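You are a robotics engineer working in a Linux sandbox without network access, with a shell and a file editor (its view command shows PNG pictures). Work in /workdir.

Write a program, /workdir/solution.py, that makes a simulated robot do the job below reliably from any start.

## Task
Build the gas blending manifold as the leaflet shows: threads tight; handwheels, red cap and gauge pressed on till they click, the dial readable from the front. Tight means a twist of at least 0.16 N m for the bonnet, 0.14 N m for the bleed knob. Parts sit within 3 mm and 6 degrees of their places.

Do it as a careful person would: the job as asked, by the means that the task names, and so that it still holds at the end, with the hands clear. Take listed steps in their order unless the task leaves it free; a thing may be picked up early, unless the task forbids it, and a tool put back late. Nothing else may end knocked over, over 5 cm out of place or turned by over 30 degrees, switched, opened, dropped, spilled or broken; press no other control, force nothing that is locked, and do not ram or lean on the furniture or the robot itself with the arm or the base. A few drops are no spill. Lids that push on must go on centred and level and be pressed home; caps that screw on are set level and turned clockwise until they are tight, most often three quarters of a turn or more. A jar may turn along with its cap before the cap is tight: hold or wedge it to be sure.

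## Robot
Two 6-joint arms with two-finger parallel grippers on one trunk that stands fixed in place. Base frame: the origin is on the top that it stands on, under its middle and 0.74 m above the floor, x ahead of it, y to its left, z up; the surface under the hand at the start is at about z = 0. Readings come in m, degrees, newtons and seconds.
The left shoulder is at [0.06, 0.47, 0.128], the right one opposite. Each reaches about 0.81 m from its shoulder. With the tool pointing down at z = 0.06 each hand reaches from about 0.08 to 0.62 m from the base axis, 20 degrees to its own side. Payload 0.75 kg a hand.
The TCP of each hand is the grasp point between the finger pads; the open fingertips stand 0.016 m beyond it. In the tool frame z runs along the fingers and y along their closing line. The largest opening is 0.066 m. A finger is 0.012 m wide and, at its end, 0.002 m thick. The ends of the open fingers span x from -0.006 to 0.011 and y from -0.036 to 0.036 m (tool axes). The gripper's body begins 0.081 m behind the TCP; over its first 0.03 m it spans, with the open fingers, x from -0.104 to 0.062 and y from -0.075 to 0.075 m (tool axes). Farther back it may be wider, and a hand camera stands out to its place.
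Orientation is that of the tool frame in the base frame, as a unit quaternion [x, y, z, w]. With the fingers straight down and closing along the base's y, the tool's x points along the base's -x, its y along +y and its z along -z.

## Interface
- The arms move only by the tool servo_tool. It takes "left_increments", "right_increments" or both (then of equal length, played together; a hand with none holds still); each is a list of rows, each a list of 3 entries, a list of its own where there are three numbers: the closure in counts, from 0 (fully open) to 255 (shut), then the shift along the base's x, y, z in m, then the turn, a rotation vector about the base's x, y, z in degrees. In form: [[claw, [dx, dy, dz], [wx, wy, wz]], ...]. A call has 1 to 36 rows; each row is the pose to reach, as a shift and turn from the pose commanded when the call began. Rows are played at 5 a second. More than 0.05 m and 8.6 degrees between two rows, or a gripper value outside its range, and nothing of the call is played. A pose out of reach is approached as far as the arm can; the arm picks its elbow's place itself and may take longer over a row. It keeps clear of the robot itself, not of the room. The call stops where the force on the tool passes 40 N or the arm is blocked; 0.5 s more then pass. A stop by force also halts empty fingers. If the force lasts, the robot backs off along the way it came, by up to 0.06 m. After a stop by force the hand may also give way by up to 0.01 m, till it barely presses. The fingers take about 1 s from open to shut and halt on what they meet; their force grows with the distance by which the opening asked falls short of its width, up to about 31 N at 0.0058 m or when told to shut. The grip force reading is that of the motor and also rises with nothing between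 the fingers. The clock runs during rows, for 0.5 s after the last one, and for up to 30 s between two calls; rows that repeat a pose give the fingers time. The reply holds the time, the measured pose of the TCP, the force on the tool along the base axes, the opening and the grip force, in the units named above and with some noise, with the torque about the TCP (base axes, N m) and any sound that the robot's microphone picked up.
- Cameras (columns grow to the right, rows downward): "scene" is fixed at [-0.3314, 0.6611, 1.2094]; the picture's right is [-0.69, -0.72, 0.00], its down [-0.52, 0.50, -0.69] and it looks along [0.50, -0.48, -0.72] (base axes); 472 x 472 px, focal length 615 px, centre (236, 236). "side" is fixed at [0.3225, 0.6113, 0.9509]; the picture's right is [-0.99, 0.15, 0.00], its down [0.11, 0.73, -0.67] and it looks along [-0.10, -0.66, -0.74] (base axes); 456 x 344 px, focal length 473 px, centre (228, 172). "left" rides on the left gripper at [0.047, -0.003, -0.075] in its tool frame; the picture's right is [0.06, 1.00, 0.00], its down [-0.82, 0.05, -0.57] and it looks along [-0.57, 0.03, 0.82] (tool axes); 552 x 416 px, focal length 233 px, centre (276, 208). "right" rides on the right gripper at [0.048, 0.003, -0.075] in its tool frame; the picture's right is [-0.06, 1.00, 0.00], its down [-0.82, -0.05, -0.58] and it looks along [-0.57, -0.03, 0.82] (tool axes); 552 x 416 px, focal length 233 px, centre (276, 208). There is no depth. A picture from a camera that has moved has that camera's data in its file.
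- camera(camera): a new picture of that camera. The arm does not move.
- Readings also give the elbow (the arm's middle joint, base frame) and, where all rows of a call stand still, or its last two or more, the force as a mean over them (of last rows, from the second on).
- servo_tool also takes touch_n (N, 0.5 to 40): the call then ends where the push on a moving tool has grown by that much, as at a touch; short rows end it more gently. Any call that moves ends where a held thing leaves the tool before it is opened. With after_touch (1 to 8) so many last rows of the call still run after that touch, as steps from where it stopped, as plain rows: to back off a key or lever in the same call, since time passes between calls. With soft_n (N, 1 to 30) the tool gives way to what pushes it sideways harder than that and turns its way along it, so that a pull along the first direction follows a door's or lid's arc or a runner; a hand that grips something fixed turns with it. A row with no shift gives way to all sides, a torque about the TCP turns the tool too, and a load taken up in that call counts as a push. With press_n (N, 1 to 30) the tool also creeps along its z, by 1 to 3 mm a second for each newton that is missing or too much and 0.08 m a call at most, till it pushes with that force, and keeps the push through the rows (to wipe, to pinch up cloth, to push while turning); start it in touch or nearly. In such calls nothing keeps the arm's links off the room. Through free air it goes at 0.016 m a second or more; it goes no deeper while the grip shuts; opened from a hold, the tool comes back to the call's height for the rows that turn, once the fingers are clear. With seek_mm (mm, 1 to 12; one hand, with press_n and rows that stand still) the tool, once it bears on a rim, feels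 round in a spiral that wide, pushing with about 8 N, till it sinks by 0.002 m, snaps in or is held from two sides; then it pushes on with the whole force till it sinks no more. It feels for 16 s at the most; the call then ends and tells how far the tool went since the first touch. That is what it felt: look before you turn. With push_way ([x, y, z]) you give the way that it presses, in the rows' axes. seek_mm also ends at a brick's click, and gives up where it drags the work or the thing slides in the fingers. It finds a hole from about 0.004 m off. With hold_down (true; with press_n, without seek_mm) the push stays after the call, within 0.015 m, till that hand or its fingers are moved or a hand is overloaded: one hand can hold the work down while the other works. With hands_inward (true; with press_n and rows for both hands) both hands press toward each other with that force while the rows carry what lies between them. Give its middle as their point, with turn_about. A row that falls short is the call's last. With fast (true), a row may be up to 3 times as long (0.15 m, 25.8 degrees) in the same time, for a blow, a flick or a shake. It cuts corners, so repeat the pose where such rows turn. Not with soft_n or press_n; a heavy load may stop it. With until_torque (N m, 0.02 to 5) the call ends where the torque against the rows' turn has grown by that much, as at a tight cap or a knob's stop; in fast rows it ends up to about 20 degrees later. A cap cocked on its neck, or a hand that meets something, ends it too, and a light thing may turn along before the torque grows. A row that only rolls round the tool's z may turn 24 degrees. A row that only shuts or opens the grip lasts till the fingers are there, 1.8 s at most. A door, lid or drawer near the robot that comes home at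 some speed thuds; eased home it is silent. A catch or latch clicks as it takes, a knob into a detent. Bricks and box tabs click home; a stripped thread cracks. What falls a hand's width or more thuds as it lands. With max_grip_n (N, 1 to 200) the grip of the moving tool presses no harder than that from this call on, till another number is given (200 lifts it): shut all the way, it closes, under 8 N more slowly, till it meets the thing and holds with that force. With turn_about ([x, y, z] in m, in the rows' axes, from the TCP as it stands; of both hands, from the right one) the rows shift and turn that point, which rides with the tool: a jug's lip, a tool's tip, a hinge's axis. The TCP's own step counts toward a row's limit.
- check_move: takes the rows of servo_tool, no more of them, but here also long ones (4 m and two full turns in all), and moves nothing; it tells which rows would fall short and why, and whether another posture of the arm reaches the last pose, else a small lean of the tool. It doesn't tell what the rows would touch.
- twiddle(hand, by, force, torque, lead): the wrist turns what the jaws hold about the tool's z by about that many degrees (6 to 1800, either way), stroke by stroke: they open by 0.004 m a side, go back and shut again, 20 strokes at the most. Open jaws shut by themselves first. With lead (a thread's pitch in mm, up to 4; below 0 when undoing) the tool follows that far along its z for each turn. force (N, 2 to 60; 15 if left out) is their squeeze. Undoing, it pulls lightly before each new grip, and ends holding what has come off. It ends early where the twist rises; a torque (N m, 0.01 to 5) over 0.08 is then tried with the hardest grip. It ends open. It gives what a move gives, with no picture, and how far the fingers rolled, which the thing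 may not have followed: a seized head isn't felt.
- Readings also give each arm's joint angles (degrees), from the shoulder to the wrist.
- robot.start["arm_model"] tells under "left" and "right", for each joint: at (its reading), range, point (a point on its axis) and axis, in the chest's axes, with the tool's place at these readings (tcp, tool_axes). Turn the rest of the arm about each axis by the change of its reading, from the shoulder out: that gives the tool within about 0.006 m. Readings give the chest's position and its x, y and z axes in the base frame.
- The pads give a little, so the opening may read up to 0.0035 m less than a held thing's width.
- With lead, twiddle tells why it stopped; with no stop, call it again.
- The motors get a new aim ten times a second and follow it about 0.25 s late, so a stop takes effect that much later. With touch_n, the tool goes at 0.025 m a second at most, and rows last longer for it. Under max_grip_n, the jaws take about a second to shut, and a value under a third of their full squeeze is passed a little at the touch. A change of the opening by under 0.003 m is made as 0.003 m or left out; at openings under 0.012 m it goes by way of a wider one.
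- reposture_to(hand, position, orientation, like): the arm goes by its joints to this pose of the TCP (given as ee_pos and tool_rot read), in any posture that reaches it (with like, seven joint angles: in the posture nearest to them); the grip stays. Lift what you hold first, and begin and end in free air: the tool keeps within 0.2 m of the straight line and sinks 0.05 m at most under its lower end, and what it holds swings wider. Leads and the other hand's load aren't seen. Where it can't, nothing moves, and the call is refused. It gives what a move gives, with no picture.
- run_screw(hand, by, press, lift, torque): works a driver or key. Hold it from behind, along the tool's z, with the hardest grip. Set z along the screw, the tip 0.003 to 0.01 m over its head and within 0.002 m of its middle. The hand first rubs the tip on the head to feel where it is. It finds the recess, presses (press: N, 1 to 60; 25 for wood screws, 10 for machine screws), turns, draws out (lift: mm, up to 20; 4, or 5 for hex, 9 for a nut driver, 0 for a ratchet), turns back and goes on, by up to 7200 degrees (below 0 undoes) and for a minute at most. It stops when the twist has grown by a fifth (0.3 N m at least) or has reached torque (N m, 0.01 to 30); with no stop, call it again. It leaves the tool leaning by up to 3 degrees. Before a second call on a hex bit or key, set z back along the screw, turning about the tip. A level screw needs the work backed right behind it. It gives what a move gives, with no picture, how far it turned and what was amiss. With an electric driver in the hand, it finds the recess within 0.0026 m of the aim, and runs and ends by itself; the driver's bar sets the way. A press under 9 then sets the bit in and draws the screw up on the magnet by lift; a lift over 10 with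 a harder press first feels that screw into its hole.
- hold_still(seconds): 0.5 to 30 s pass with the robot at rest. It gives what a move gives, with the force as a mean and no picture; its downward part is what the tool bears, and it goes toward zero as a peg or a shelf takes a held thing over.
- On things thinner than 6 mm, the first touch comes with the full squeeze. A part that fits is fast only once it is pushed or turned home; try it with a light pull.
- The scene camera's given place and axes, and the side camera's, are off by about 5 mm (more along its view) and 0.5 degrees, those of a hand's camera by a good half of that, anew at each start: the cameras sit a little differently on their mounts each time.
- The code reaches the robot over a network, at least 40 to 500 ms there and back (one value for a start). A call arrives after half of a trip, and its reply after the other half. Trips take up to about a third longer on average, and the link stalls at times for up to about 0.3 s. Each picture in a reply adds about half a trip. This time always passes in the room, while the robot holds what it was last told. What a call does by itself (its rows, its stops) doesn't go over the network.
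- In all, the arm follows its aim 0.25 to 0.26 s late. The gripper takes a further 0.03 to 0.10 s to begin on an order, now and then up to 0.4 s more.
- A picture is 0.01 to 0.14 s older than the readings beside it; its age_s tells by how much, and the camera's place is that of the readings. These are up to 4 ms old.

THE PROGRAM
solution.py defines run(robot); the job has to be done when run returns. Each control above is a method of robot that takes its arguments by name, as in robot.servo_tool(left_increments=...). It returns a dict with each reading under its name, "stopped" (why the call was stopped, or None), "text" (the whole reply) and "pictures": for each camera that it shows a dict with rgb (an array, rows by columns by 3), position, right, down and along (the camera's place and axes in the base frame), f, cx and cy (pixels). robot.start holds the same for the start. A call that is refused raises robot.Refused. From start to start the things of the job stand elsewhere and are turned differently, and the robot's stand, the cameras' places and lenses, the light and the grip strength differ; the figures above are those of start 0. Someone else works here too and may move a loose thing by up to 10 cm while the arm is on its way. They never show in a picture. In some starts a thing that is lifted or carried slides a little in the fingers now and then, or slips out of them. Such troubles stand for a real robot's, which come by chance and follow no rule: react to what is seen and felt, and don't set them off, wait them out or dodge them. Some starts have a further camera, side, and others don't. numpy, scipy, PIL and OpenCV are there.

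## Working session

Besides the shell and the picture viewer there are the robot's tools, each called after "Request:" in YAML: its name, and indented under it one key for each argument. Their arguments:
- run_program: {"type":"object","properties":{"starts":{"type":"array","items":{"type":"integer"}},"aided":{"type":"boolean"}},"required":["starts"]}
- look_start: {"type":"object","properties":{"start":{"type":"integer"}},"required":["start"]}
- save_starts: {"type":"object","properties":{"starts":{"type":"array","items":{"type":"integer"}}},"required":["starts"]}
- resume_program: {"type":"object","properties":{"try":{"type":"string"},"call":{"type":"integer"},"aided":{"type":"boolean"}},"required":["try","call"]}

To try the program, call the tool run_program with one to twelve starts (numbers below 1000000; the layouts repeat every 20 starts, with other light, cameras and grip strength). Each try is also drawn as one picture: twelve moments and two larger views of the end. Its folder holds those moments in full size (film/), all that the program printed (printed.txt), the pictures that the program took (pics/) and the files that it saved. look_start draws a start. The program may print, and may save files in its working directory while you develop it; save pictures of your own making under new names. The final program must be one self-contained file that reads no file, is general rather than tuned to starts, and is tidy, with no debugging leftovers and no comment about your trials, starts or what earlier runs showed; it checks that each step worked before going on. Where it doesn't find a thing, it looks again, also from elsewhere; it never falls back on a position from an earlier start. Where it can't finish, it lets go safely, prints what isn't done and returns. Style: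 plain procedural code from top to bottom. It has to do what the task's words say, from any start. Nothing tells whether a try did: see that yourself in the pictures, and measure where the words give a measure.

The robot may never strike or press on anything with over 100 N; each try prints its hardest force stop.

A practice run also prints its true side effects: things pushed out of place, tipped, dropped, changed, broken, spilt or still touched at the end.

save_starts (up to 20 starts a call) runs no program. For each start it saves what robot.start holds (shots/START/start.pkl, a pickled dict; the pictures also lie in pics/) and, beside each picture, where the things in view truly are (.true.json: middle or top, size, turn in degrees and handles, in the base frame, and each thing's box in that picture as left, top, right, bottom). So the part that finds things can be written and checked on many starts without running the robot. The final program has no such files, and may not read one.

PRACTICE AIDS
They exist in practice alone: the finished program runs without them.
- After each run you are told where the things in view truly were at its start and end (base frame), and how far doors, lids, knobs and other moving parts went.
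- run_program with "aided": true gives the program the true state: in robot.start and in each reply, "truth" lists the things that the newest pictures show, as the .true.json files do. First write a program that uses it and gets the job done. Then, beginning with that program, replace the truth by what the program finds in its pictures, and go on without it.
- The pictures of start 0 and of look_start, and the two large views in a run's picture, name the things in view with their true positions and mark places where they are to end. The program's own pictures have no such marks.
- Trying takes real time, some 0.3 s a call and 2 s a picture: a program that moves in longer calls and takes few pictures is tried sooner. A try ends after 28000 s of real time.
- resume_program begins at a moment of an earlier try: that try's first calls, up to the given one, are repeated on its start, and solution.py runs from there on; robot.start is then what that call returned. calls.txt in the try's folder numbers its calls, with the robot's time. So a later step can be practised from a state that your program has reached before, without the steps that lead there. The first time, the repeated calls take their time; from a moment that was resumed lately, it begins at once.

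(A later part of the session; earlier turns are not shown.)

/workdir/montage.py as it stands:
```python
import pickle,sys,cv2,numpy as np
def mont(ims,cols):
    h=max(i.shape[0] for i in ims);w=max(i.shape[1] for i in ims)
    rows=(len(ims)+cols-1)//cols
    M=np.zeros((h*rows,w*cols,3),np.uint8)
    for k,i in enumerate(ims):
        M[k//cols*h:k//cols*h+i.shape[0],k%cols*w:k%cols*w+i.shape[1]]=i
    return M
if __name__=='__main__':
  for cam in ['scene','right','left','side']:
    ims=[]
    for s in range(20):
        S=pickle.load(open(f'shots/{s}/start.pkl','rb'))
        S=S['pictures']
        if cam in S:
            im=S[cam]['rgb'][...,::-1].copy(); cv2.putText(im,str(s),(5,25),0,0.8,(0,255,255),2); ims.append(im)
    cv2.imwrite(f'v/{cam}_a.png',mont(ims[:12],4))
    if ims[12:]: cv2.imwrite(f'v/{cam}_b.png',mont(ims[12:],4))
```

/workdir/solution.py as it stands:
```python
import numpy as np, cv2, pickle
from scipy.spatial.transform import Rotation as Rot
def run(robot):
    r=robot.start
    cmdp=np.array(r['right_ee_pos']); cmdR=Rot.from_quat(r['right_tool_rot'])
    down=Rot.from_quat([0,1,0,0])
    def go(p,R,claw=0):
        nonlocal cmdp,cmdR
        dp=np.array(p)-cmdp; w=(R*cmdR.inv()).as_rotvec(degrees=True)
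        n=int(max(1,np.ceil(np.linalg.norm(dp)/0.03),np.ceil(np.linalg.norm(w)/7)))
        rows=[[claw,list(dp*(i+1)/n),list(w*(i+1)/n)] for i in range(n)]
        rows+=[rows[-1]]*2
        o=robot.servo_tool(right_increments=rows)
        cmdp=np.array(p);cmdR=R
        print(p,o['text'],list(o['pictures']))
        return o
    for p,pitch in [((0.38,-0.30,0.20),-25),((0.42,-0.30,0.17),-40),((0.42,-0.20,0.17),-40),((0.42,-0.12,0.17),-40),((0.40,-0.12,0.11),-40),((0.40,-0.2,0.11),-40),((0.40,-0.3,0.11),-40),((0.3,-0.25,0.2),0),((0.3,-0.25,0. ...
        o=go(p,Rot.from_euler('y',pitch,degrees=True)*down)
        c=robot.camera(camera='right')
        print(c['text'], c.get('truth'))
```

View /workdir/v/a.png

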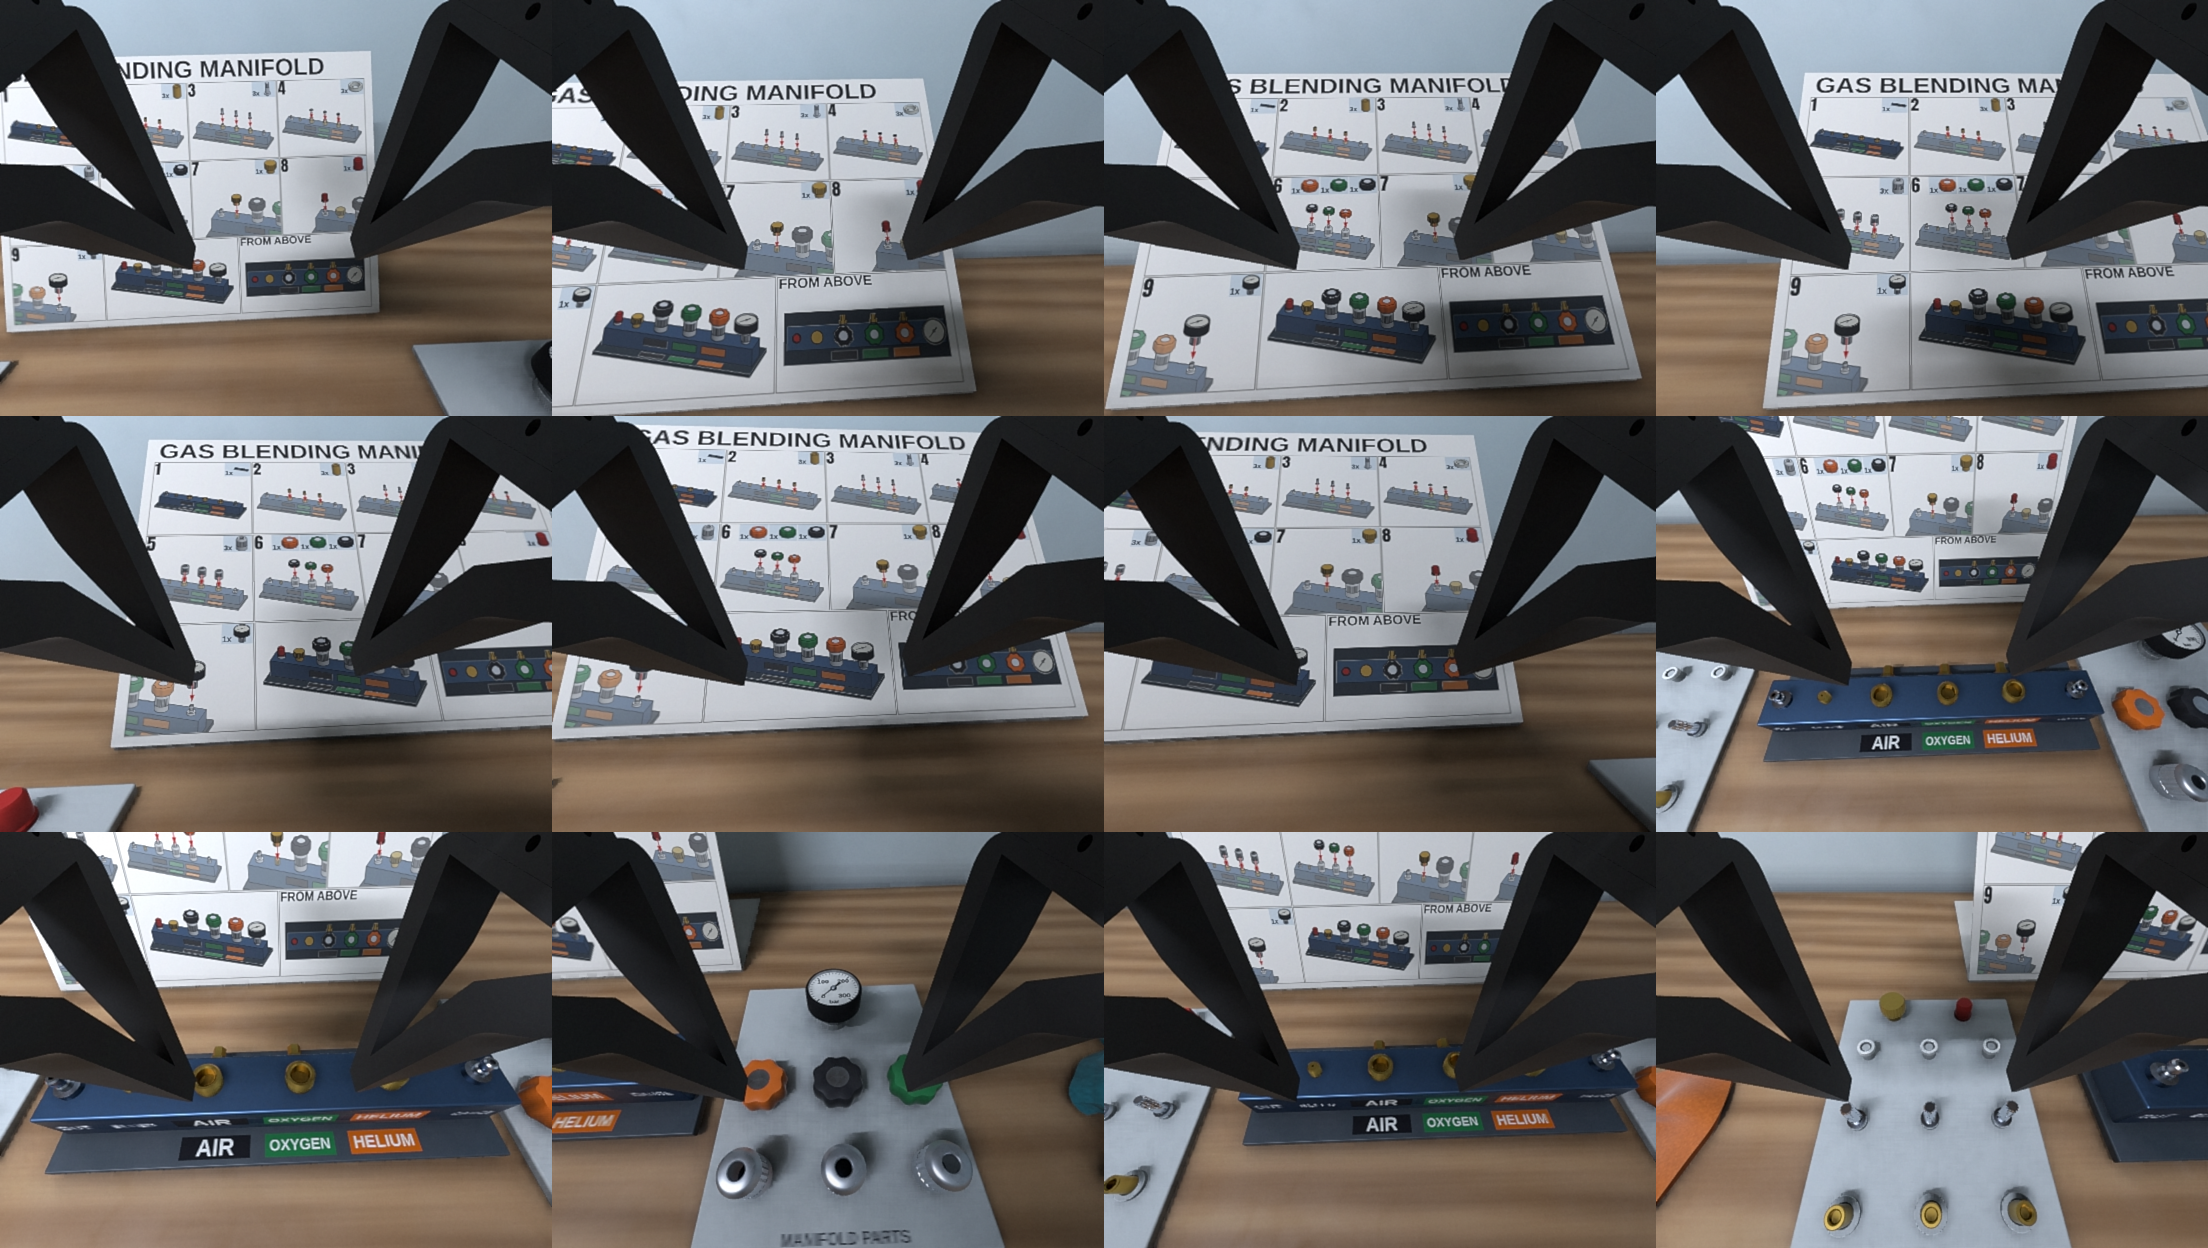

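View /workdir/v/b.png

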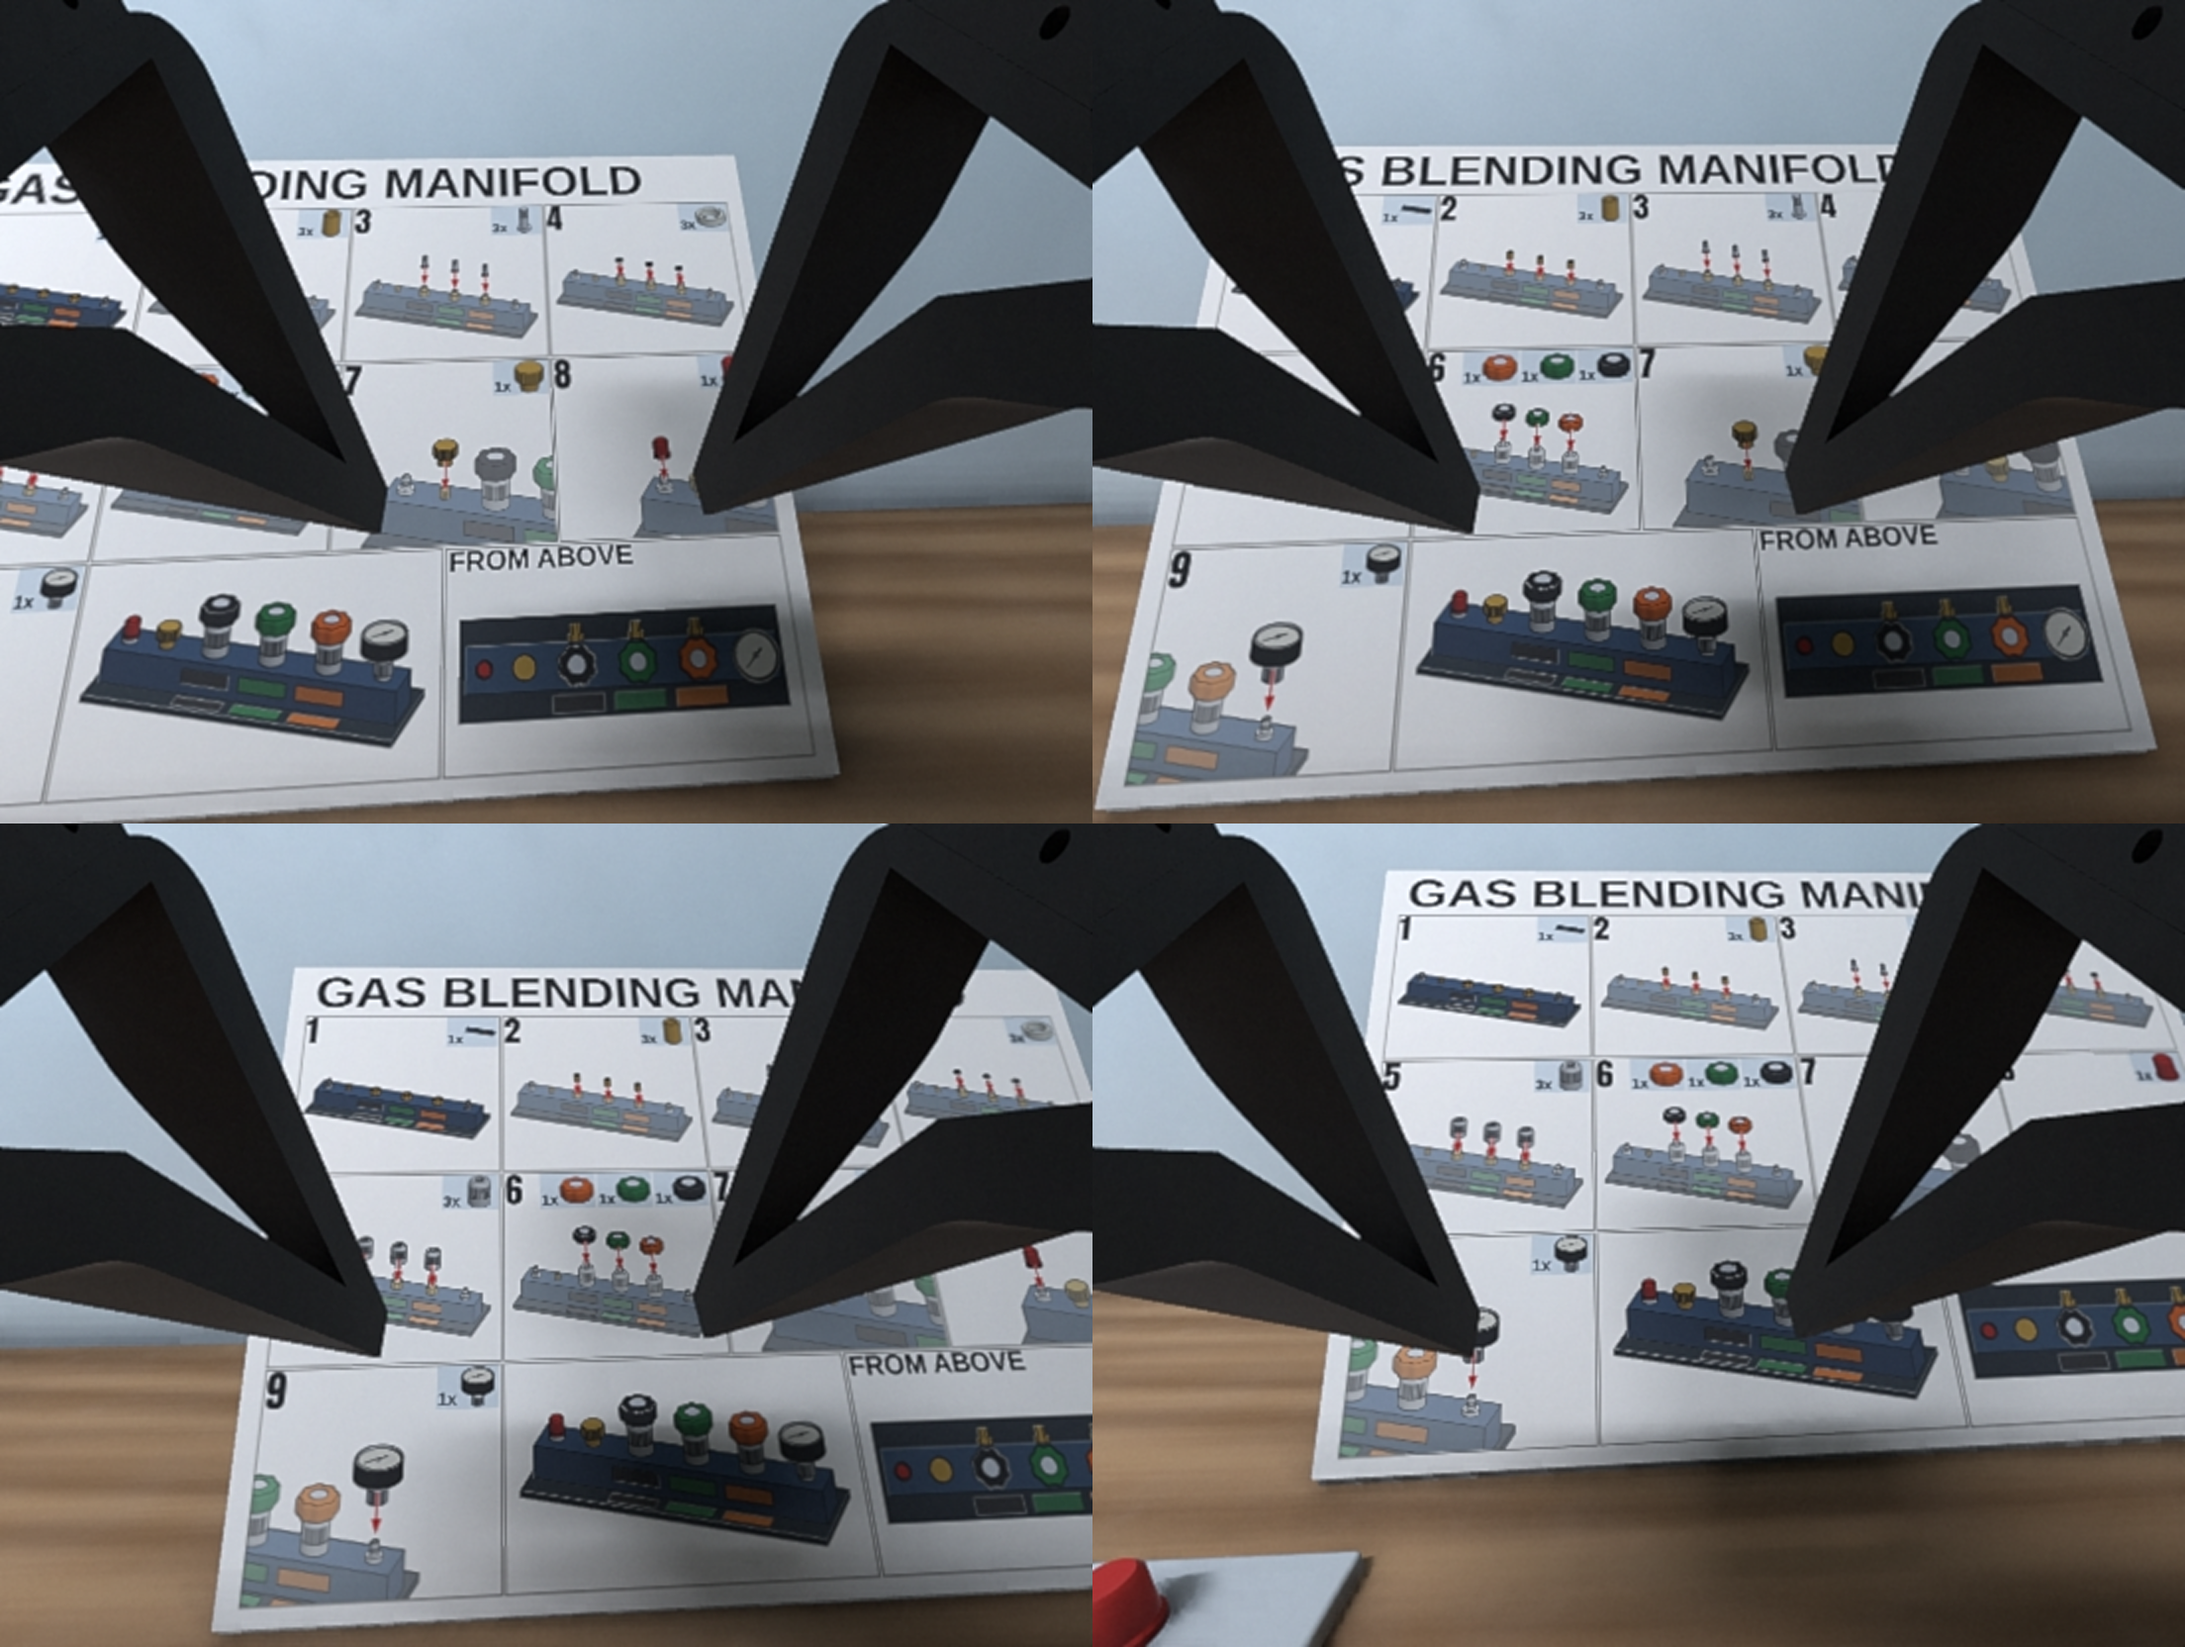

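View /workdir/runs/002_start0/film.png

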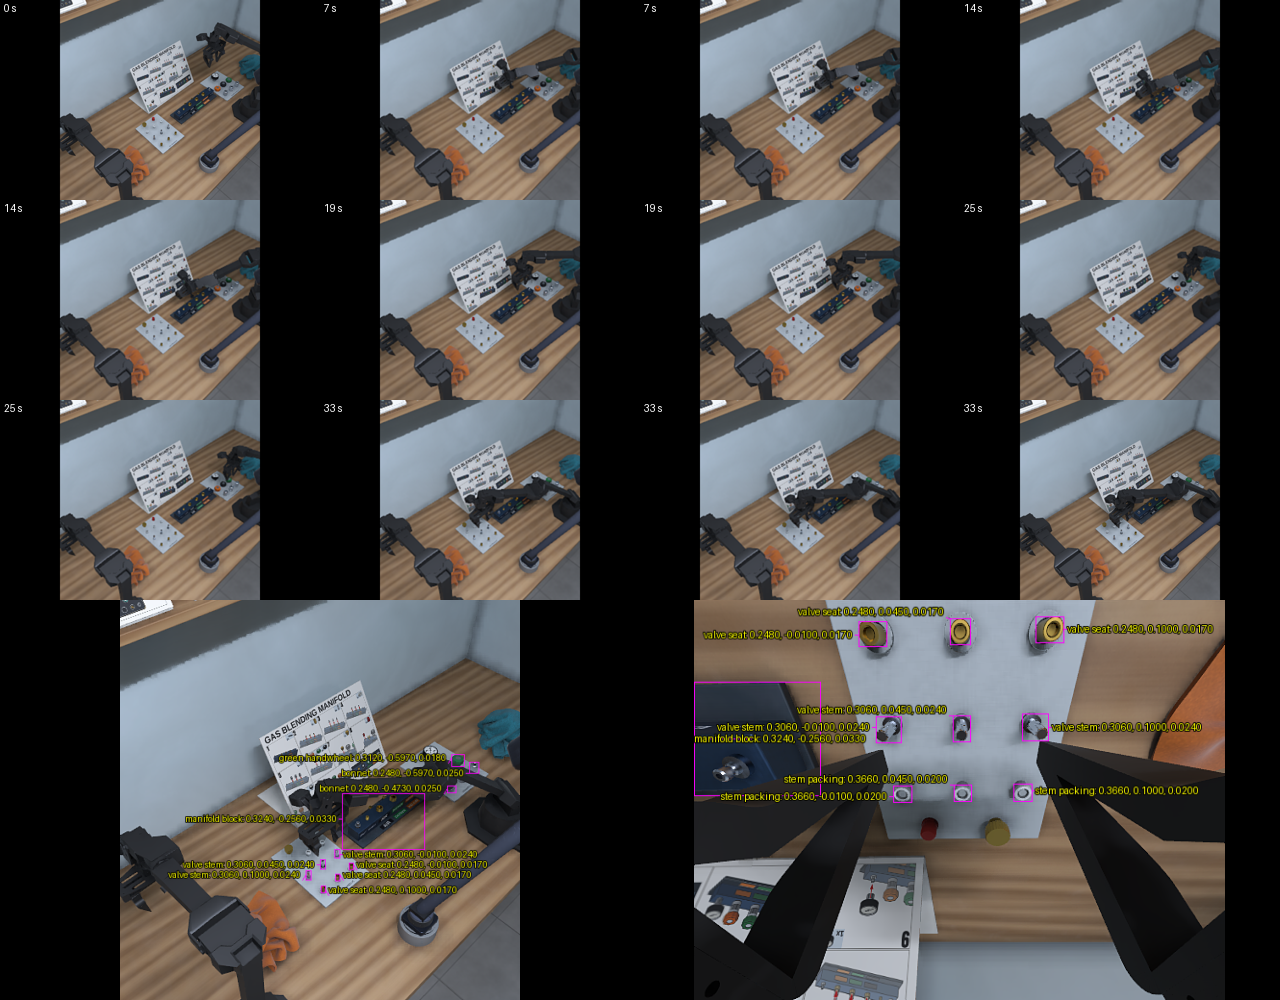

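```bash
cd /workdir; cat > devlib.py <<'E'
import numpy as np, cv2, pickle, time
from scipy.spatial.transform import Rotation as Rot
DOWN=Rot.from_quat([0,1,0,0])
def ori(yaw,lean=0,roll=0): return Rot.from_euler('z',yaw,degrees=True)*Rot.from_euler('y',-lean,degrees=True)*Rot.from_euler('x',roll,degrees=True)*DOWN
class Dev:
    def __init__(s,robot):
        s.r=robot; s.log=[('start',{},robot.start)]; r=robot.start
        s.p={h:np.array(r[h+'_ee_pos']) for h in('left','right')}
        s.R={h:Rot.from_quat(r[h+'_tool_rot']) for h in('left','right')}
        s.claw={'left':0,'right':0}; s.o=r
    def call(s,name,**k):
        o=getattr(s.r,name)(**k); s.log.append((name,k,o))
        if 'right_ee_pos' in o: s.o=o
        return o
    def go(s,p,R=None,h='right',hold=2,step=0.03,**k):
        R=s.R[h] if R is None else R
        dp=np.array(p)-s.p[h]; w=(R*s.R[h].inv()).as_rotvec(degrees=True)
        n=int(max(1,np.ceil(np.linalg.norm(dp)/step),np.ceil(np.linalg.norm(w)/7)))
        rows=[[s.claw[h],list(dp*(i+1)/n),list(w*(i+1)/n)] for i in range(n)]
        rows+=[rows[-1]]*hold
        o=s.call('servo_tool',**{h+'_increments':rows},**k)
        s.p[h]=np.array(p,float);s.R[h]=R
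        o['cmd']=(s.p[h].copy(),R.as_quat())
        if o['stopped']: print('STOPPED',p,o['stopped'])
        return o
    def grip(s,c,h='right',**k):
        s.claw[h]=c
        return s.call('servo_tool',**{h+'_increments':[[c,[0,0,0],[0,0,0]]]*3},**k)
    def pic(s,h='right'): return s.call('camera',camera=h)
    def save(s,n='log.pkl'): pickle.dump(s.log,open(n,'wb'))
E
cat devlib.py > solution.py; cat >> solution.py <<'E'
def run(robot):
    d=Dev(robot); t0=time.time()
    def look(p,yaw=0,lean=0,h='right'):
        o=d.go(p,ori(yaw,lean),h=h); c=d.pic(h)
        print(len(d.log),p,yaw,lean,o[h+'_ee_pos'],o[h+'_joint angles'],round(time.time()-t0,1))
    look((0.33,-0.25,0.2))
    for y in (-0.39,-0.33,-0.27,-0.21,-0.16,-0.11): look((0.335,y,0.09))
    for y in (-0.16,-0.27,-0.37): look((0.30,y,0.09))
    for y in (-0.37,-0.27,-0.16): look((0.38,y,0.09))
    d.go((0.33,-0.25,0.14),ori(20,0))
    look((0.33,-0.25,0.10),60,0)
    look((0.33,-0.35,0.10),90,0)
    look((0.33,-0.15,0.10),90,0)
    d.go((0.33,-0.2,0.14),ori(30,20))
    look((0.34,-0.2,0.085),20,45)
    look((0.34,-0.12,0.085),20,45)
    look((0.36,-0.27,0.085),20,45)
    look((0.37,-0.36,0.085),20,45)
    d.go((0.3,-0.1,0.14),ori(60,40))
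    look((0.26,0.0,0.06),60,45)
    look((0.32,0.0,0.065),60,45)
    look((0.38,0.02,0.065),60,40)
    look((0.42,0.07,0.06),60,40)
    d.go((0.3,0,0.12),ori(60,10))
    look((0.26,0.0,0.06),60,0)
    look((0.32,0.0,0.065),60,0)
    look((0.37,0.0,0.065),60,0)
    look((0.40,0.04,0.065),60,20)
    look((0.40,0.12,0.065),60,30)
    look((0.3,0.0,0.14),0,0)
    d.go((0.3,-0.3,0.2),ori(0,0))
    look((0.3,-0.53,0.16),0,0)
    look((0.27,-0.53,0.075),0,0)
    look((0.33,-0.53,0.07),0,0)
    look((0.40,-0.53,0.08),0,0)
    look((0.42,-0.53,0.09),0,25)
    d.go((0.45,-0.53,0.12),ori(0,25))
    look((0.45,-0.53,0.11),0,45)
    d.go((0.33,-0.5,0.15),ori(-30,0))
    look((0.31,-0.5,0.11),-80,0)
    look((0.38,-0.52,0.09),-80,20)
    d.go((0.33,-0.5,0.2),ori(0,0))
    d.go((0.33,-0.3,0.2),ori(0,0))
    d.grip(255); d.pic(); d.grip(200); d.pic(); d.grip(128); d.pic(); d.grip(0)
    look((0.33,0.045,0.2),0,0,'left')
    look((0.27,0.1,0.07),0,0,'left')
    look((0.33,0.1,0.07),0,0,'left')
    look((0.40,0.08,0.06),0,0,'left')
    look((0.42,0.03,0.06),-50,0,'left')
    d.save()
E
```

```text
(no output)
```

Request:
run_program:
  starts: [0]

```text
start 0: the program ran to its end; ended at 142 s after 102 calls; force stops 0; side effects: none; picture: runs/003_start0/film.png
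truly, at the start (base frame, m): manifold block middle [0.324, -0.256, 0.033], turned -90.0 degrees; valve seat middle [0.248, 0.1, 0.017], turned -90.0 degrees; valve stem middle [0.306, 0.1, 0.024], turned -90.0 degrees; stem packing middle [0.366, 0.1, 0.02], turned -90.0 degrees; valve seat middle [0.248, 0.045, 0.017], turned -90.0 degrees; valve stem middle [0.306, 0.045, 0.024], turned -90.0 degrees; stem packing middle [0.366, 0.045, 0.02], turned -90.0 degrees; valve seat middle [0.248, -0.01, 0.017], turned -90.0 degrees; valve stem middle [0.306, -0.01, 0.024], turned -90.0 degrees; stem packing middle [0.366, -0.01, 0.02], turned -90.0 degrees; bonnet middle [0.248, -0.473, 0.025], turned -90.0 degrees; black handwheel middle [0.312, -0.535, 0.018], turned -90.0 degrees; bonnet middle [0.248, -0.535, 0.025], turned -90.0 degrees; green handwheel middle [0.312, -0.597, 0.018], turned -90.0 degrees; bonnet middle [0.248, -0.597, 0.025], turned -90.0 degrees; orange handwheel middle [0.312, -0.473, 0.018], turned -90.0 degrees
truly, at the end (base frame, m): manifold block middle [0.324, -0.256, 0.033], turned -90.0 degrees; valve seat middle [0.248, 0.1, 0.017], turned -90.0 degrees; valve stem middle [0.306, 0.1, 0.024], turned -90.0 degrees; valve seat middle [0.248, 0.045, 0.017], turned -90.0 degrees; valve stem middle [0.306, 0.045, 0.024], turned -90.0 degrees; stem packing middle [0.366, 0.045, 0.02], turned -90.0 degrees; valve seat middle [0.248, -0.01, 0.017], turned -90.0 degrees; valve stem middle [0.326, -0.01, 0.014], turned -90.0 degrees; stem packing middle [0.366, -0.01, 0.02], turned -90.0 degrees; bonnet middle [0.248, -0.473, 0.025], turned -90.0 degrees; black handwheel middle [0.312, -0.535, 0.018], turned -90.0 degrees; bonnet middle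 [0.248, -0.535, 0.025], turned -90.0 degrees; green handwheel middle [0.312, -0.597, 0.018], turned -90.0 degrees; bonnet middle [0.248, -0.597, 0.025], turned -90.0 degrees; orange handwheel middle [0.312, -0.473, 0.018], turned -90.0 degrees; bleed knob middle [0.395, 0.06, 0.02], turned -38.0 degrees
6, -0.27, 0.085) 20 45 [0.3578, -0.2714, 0.0834] [42.2, -9.7, 0.0, 143.8, -78.3, 15.6, 93.7] 55.4
43 (0.37, -0.36, 0.085) 20 45 [0.3662, -0.352, 0.0826] [21.8, -16.6, 0.0, 150.8, -68.6, 1.3, 69.7] 57.8
46 (0.26, 0.0, 0.06) 60 45 [0.2558, 0.0031, 0.056] [70.4, 17.6, 0.0, 113.6, -58.1, 8.7, 64.9] 62.9
48 (0.32, 0.0, 0.065) 60 45 [0.3164, 0.0044, 0.0605] [62.1, 20.8, 0.0, 107.2, -9.9, 7.5, 11.1] 66.1
50 (0.38, 0.02, 0.065) 60 40 [0.375, 0.0249, 0.0592] [56.7, 29.2, 0.0, 90.4, 6.9, 21.0, -9.1] 68.8
52 (0.42, 0.07, 0.06) 60 40 [0.4144, 0.0753, 0.0524] [56.0, 41.5, 0.0, 69.4, 6.1, 29.9, -8.5] 71.4
55 (0.26, 0.0, 0.06) 60 0 [0.2579, 0.0057, 0.0575] [67.4, 36.1, 0.0, 69.0, -0.1, 74.7, 7.3] 76.1
57 (0.32, 0.0, 0.065) 60 0 [0.3173, 0.0045, 0.0602] [61.5, 42.1, 0.0, 57.6, 0.1, 80.7, 1.5] 78.5
59 (0.37, 0.0, 0.065) 60 0 [0.3676, 0.0053, 0.0602] [57.0, 49.9, 0.0, 43.1, 0.2, 87.4, -2.8] 81.1
61 (0.4, 0.04, 0.065) 60 20 [0.3951, 0.0455, 0.0426] [56.5, 46.7, 0.0, 54.5, 1.6, 61.0, -4.3] 84.4
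63 (0.4, 0.12, 0.065) 60 30 [0.3958, 0.1253, 0.0537] [60.5, 57.8, 0.0, 34.1, 0.2, 58.7, 0.3] 86.9
65 (0.3, 0.0, 0.14) 0 0 [0.2984, 0.0097, 0.1237] [63.9, 40.7, 0.0, 48.1, -0.7, 92.7, 63.4] 90.8
68 (0.3, -0.53, 0.16) 0 0 [0.2967, -0.5216, 0.1628] [-12.6, -20.9, 0.0, 123.8, 0.3, 76.7, -12.8] 96.1
70 (0.27, -0.53, 0.075) 0 0 [0.2671, -0.5214, 0.0786] [-14.3, -20.0, 0.0, 140.4, 0.4, 59.2, -14.8] 98.2
72 (0.33, -0.53, 0.07) 0 0 [0.3226, -0.5216, 0.0699] [-11.4, -8.0, 0.0, 131.1, 0.4, 57.3, -11.8] 100.3
74 (0.4, -0.53, 0.08) 0 0 [0.3933, -0.5224, 0.0789] [-9.2, 3.1, 0.0, 116.0, 0.4, 61.1, -9.6] 102.9
76 (0.42, -0.53, 0.09) 0 25 [0.4167, -0.521, 0.0857] [-10.9, -5.8, 0.0, 129.1, 9.0, 33.3, -17.9] 105.6
79 (0.45, -0.53, 0.11) 0 45 [0.4476, -0.52, 0.1055] [-12.0, -8.0, 0.0, 136.1, 48.5, 12.3, -56.4] 109.6
82 (0.31, -0.5, 0.11) -80 0 [0.3071, -0.4915, 0.1104] [-4.4, -15.8, 0.0, 130.0, -0.8, 66.2, 76.0] 115.3
84 (0.38, -0.52, 0.09) -80 20 [0.3735, -0.5114, 0.0893] [5.0, -2.5, 0.0, 123.3, -23.4, 60.1, 96.9] 118.1
95 (0.33, 0.045, 0.2) 0 0 [0.3296, 0.0456, 0.1973] [57.7, 31.7, 0.0, 49.6, -0.4, 99.3, 57.4] 138.8
97 (0.27, 0.1, 0.07) 0 0 [0.2703, 0.1034, 0.0621] [60.4, 19.7, 0.0, 95.6, -0.5, 66.3, 60.6] 142.0
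99 (0.33, 0.1, 0.07) 0 0 [0.329, 0.1034, 0.0694] [54.0, 24.1, 0.0, 87.1, -0.6, 69.3, 54.4] 144.6
101 (0.4, 0.08, 0.06) 0 0 [0.3982, 0.0826, 0.0581] [49.1, 36.3, 0.0, 68.4, -0.6, 75.7, 49.3] 147.6
103 (0.42, 0.03, 0.06) -50 0 [0.4191, 0.0336, 0.0563] [50.6, 49.5, 0.0, 44.5, 0.0, 86.2, 1.0] 151.5
```

```bash
cd /workdir; ls runs runs/003*; cat runs/003*/printed.txt
```

```text
runs:
002_start0
003_start0

runs/003_start0:
calls.txt
film
film.png
log.pkl
pics
printed.txt
solution.py
3 (0.33, -0.25, 0.2) 0 0 [0.3288, -0.2525, 0.2017] [39.0, -2.5, 0.0, 98.0, 0.0, 84.3, 38.9] 3.1
5 (0.335, -0.39, 0.09) 0 0 [0.3319, -0.3913, 0.09] [15.9, -7.3, 0.0, 125.9, 0.3, 61.8, 15.7] 6.4
7 (0.335, -0.33, 0.09) 0 0 [0.3304, -0.334, 0.0889] [26.5, -3.9, 0.0, 122.3, 0.3, 61.8, 26.2] 9.0
9 (0.335, -0.27, 0.09) 0 0 [0.3309, -0.2732, 0.0891] [35.9, 1.7, 0.0, 115.6, 0.3, 62.8, 35.6] 11.5
11 (0.335, -0.21, 0.09) 0 0 [0.3306, -0.2134, 0.0889] [43.4, 8.2, 0.0, 107.0, 0.2, 64.9, 43.2] 14.1
13 (0.335, -0.16, 0.09) 0 0 [0.3314, -0.163, 0.0886] [48.5, 14.6, 0.0, 98.0, 0.2, 67.6, 48.2] 16.6
15 (0.335, -0.11, 0.09) 0 0 [0.3312, -0.1132, 0.0869] [52.7, 21.5, 0.0, 87.6, 0.1, 71.0, 52.5] 19.3
17 (0.3, -0.16, 0.09) 0 0 [0.2975, -0.1614, 0.0837] [52.4, 11.9, 0.0, 102.9, 0.1, 66.1, 52.3] 22.1
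19 (0.3, -0.27, 0.09) 0 0 [0.2983, -0.2714, 0.0876] [39.8, -2.2, 0.0, 120.6, 0.1, 62.2, 39.7] 24.8
21 (0.3, -0.37, 0.09) 0 0 [0.2977, -0.371, 0.0892] [22.5, -11.9, 0.0, 130.8, 0.2, 61.5, 22.2] 27.4
23 (0.38, -0.37, 0.09) 0 0 [0.3747, -0.3721, 0.0882] [17.1, 0.9, 0.0, 116.7, 0.3, 62.6, 16.9] 29.6
25 (0.38, -0.27, 0.09) 0 0 [0.3751, -0.2735, 0.0885] [31.8, 8.0, 0.0, 107.3, 0.3, 64.8, 31.5] 31.9
27 (0.38, -0.16, 0.09) 0 0 [0.376, -0.1626, 0.0874] [44.1, 20.2, 0.0, 89.6, 0.2, 70.4, 43.8] 34.8
30 (0.33, -0.25, 0.1) 60 0 [0.3287, -0.2504, 0.1024] [39.0, 2.6, 0.0, 111.6, 0.6, 65.7, -21.2] 39.7
32 (0.33, -0.35, 0.1) 90 0 [0.3288, -0.3498, 0.0979] [23.6, -5.3, 0.0, 122.0, 0.8, 64.8, -66.6] 42.6
34 (0.33, -0.15, 0.1) 90 0 [0.3267, -0.1534, 0.0978] [49.6, 15.1, 0.0, 95.3, 0.6, 70.4, -40.7] 45.7
37 (0.34, -0.2, 0.085) 20 45 [0.3386, -0.2012, 0.087] [56.5, -3.2, 0.0, 135.9, -73.0, 26.1, 98.8] 50.6
39 (0.34, -0.12, 0.085) 20 45 [0.3369, -0.1249, 0.0823] [64.0, 7.9, 0.0, 122.1, -66.3, 32.4, 96.6] 52.7
41 (0.36, -0.27, 0.085) 20 45 [0.3578, -0.2714, 0.0834] [42.2, -9.7, 0.0, 143.8, -78.3, 15.6, 93.7] 55.4
43 (0.37, -0.36, 0.085) 20 45 [0.3662, -0.352, 0.0826] [21.8, -16.6, 0.0, 150.8, -68.6, 1.3, 69.7] 57.8
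46 (0.26, 0.0, 0.06) 60 45 [0.2558, 0.0031, 0.056] [70.4, 17.6, 0.0, 113.6, -58.1, 8.7, 64.9] 62.9
48 (0.32, 0.0, 0.065) 60 45 [0.3164, 0.0044, 0.0605] [62.1, 20.8, 0.0, 107.2, -9.9, 7.5, 11.1] 66.1
50 (0.38, 0.02, 0.065) 60 40 [0.375, 0.0249, 0.0592] [56.7, 29.2, 0.0, 90.4, 6.9, 21.0, -9.1] 68.8
52 (0.42, 0.07, 0.06) 60 40 [0.4144, 0.0753, 0.0524] [56.0, 41.5, 0.0, 69.4, 6.1, 29.9, -8.5] 71.4
55 (0.26, 0.0, 0.06) 60 0 [0.2579, 0.0057, 0.0575] [67.4, 36.1, 0.0, 69.0, -0.1, 74.7, 7.3] 76.1
57 (0.32, 0.0, 0.065) 60 0 [0.3173, 0.0045, 0.0602] [61.5, 42.1, 0.0, 57.6, 0.1, 80.7, 1.5] 78.5
59 (0.37, 0.0, 0.065) 60 0 [0.3676, 0.0053, 0.0602] [57.0, 49.9, 0.0, 43.1, 0.2, 87.4, -2.8] 81.1
61 (0.4, 0.04, 0.065) 60 20 [0.3951, 0.0455, 0.0426] [56.5, 46.7, 0.0, 54.5, 1.6, 61.0, -4.3] 84.4
63 (0.4, 0.12, 0.065) 60 30 [0.3958, 0.1253, 0.0537] [60.5, 57.8, 0.0, 34.1, 0.2, 58.7, 0.3] 86.9
65 (0.3, 0.0, 0.14) 0 0 [0.2984, 0.0097, 0.1237] [63.9, 40.7, 0.0, 48.1, -0.7, 92.7, 63.4] 90.8
68 (0.3, -0.53, 0.16) 0 0 [0.2967, -0.5216, 0.1628] [-12.6, -20.9, 0.0, 123.8, 0.3, 76.7, -12.8] 96.1
70 (0.27, -0.53, 0.075) 0 0 [0.2671, -0.5214, 0.0786] [-14.3, -20.0, 0.0, 140.4, 0.4, 59.2, -14.8] 98.2
72 (0.33, -0.53, 0.07) 0 0 [0.3226, -0.5216, 0.0699] [-11.4, -8.0, 0.0, 131.1, 0.4, 57.3, -11.8] 100.3
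74 (0.4, -0.53, 0.08) 0 0 [0.3933, -0.5224, 0.0789] [-9.2, 3.1, 0.0, 116.0, 0.4, 61.1, -9.6] 102.9
76 (0.42, -0.53, 0.09) 0 25 [0.4167, -0.521, 0.0857] [-10.9, -5.8, 0.0, 129.1, 9.0, 33.3, -17.9] 105.6
79 (0.45, -0.53, 0.11) 0 45 [0.4476, -0.52, 0.1055] [-12.0, -8.0, 0.0, 136.1, 48.5, 12.3, -56.4] 109.6
82 (0.31, -0.5, 0.11) -80 0 [0.3071, -0.4915, 0.1104] [-4.4, -15.8, 0.0, 130.0, -0.8, 66.2, 76.0] 115.3
84 (0.38, -0.52, 0.09) -80 20 [0.3735, -0.5114, 0.0893] [5.0, -2.5, 0.0, 123.3, -23.4, 60.1, 96.9] 118.1
95 (0.33, 0.045, 0.2) 0 0 [0.3296, 0.0456, 0.1973] [57.7, 31.7, 0.0, 49.6, -0.4, 99.3, 57.4] 138.8
97 (0.27, 0.1, 0.07) 0 0 [0.2703, 0.1034, 0.0621] [60.4, 19.7, 0.0, 95.6, -0.5, 66.3, 60.6] 142.0
99 (0.33, 0.1, 0.07) 0 0 [0.329, 0.1034, 0.0694] [54.0, 24.1, 0.0, 87.1, -0.6, 69.3, 54.4] 144.6
101 (0.4, 0.08, 0.06) 0 0 [0.3982, 0.0826, 0.0581] [49.1, 36.3, 0.0, 68.4, -0.6, 75.7, 49.3] 147.6
103 (0.42, 0.03, 0.06) -50 0 [0.4191, 0.0336, 0.0563] [50.6, 49.5, 0.0, 44.5, 0.0, 86.2, 1.0] 151.5
```

```bash
cd /workdir; cat > showlog.py <<'E'
import pickle,sys,cv2,numpy as np
from montage import mont
def pics(L):
    out=[]
    for i,(n,k,o) in enumerate(L):
        if n=='camera':
            out.append((i,k['camera'],o['pictures'][k['camera']]))
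    return out
if __name__=='__main__':
    L=pickle.load(open(sys.argv[1],'rb'))
    P=pics(L); a,b=int(sys.argv[2]),int(sys.argv[3])
    ims=[]
    for i,c,p in P[a:b]:
        im=p['rgb'][::-1,::-1,::-1].copy(); cv2.putText(im,str(i),(5,25),0,0.8,(0,255,255),2); ims.append(im)
    cv2.imwrite(sys.argv[4] if len(sys.argv)>4 else 'v/a.png',mont(ims,4))
E
python3 showlog.py runs/003_start0/log.pkl 0 16 v/a.png;python3 showlog.py runs/003_start0/log.pkl 16 32 v/b.png;python3 showlog.py runs/003_start0/log.pkl 32 48 v/c.png; python3 -c "
import pickle
L=pickle.load(open('runs/003_start0/log.pkl','rb'))
print(L[2][2].keys()); print(L[1][2].keys())
for i in range(35,46):
  if L[i][0]=='servo_tool': print(i,L[i][2]['text'][-500:])
" | grep -v -E "^(left|chest|right_(mom|grip|elb|con|mean))"
```

```text
dict_keys(['stopped', 'text', 'taken', 'pictures'])
dict_keys(['stopped', 'text', 't', 'left_ee_pos', 'left_tool_rot', 'left_contact_force', 'left_mean force', 'left_moment', 'left_grip_width', 'left_gripper_force', 'left_joint angles', 'left_elbow', 'right_ee_pos', 'right_tool_rot', 'right_contact_force', 'right_mean force', 'right_moment', 'right_grip_width', 'right_gripper_force', 'right_joint angles', 'right_elbow', "right joints allow a turn about the tool's z of", 'chest position', 'chest axes', 'pictures', 'cmd'])
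35 pos: [0.3386, -0.2012, 0.087]
right_tool_rot: [-0.159, 0.909, 0.069, 0.38]
right_joint angles: [56.5, -3.2, 0.0, 135.9, -73.0, 26.1, 98.8]
right joints allow a turn about the tool's z of: [70.0, -270.0]
37 os: [0.3369, -0.1249, 0.0823]
right_tool_rot: [-0.163, 0.91, 0.065, 0.376]
right_joint angles: [64.0, 7.9, 0.0, 122.1, -66.3, 32.4, 96.6]
right joints allow a turn about the tool's z of: [80.0, -270.0]
39 s: [0.3578, -0.2714, 0.0834]
right_tool_rot: [-0.163, 0.91, 0.067, 0.376]
right_joint angles: [42.2, -9.7, 0.0, 143.8, -78.3, 15.6, 93.7]
right joints allow a turn about the tool's z of: [80.0, -270.0]
41 moment: [-0.18, 0.0, -0.1]
right_joint angles: [21.8, -16.6, 0.0, 150.8, -68.6, 1.3, 69.7]
right hand out of reach, approached as far as the arm can: row 4 (row 4: the arm can't take that pose from this posture; short by 0.009 m and 0.0 degrees)
right joints allow a turn about the tool's z of: [180.0, -240.0]
43  [0.296, -0.0956, 0.1353]
right_tool_rot: [-0.47, 0.814, 0.17, 0.295]
right_joint angles: [56.9, -1.8, 0.0, 119.8, 5.3, 22.4, -7.4]
right joints allow a turn about the tool's z of: [180.0, -160.0]
44 os: [0.2558, 0.0031, 0.056]
right_tool_rot: [-0.464, 0.8, 0.189, 0.33]
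right_joint angles: [70.4, 17.6, 0.0, 113.6, -58.1, 8.7, 64.9]
right joints allow a turn about the tool's z of: [110.0, -240.0]
```

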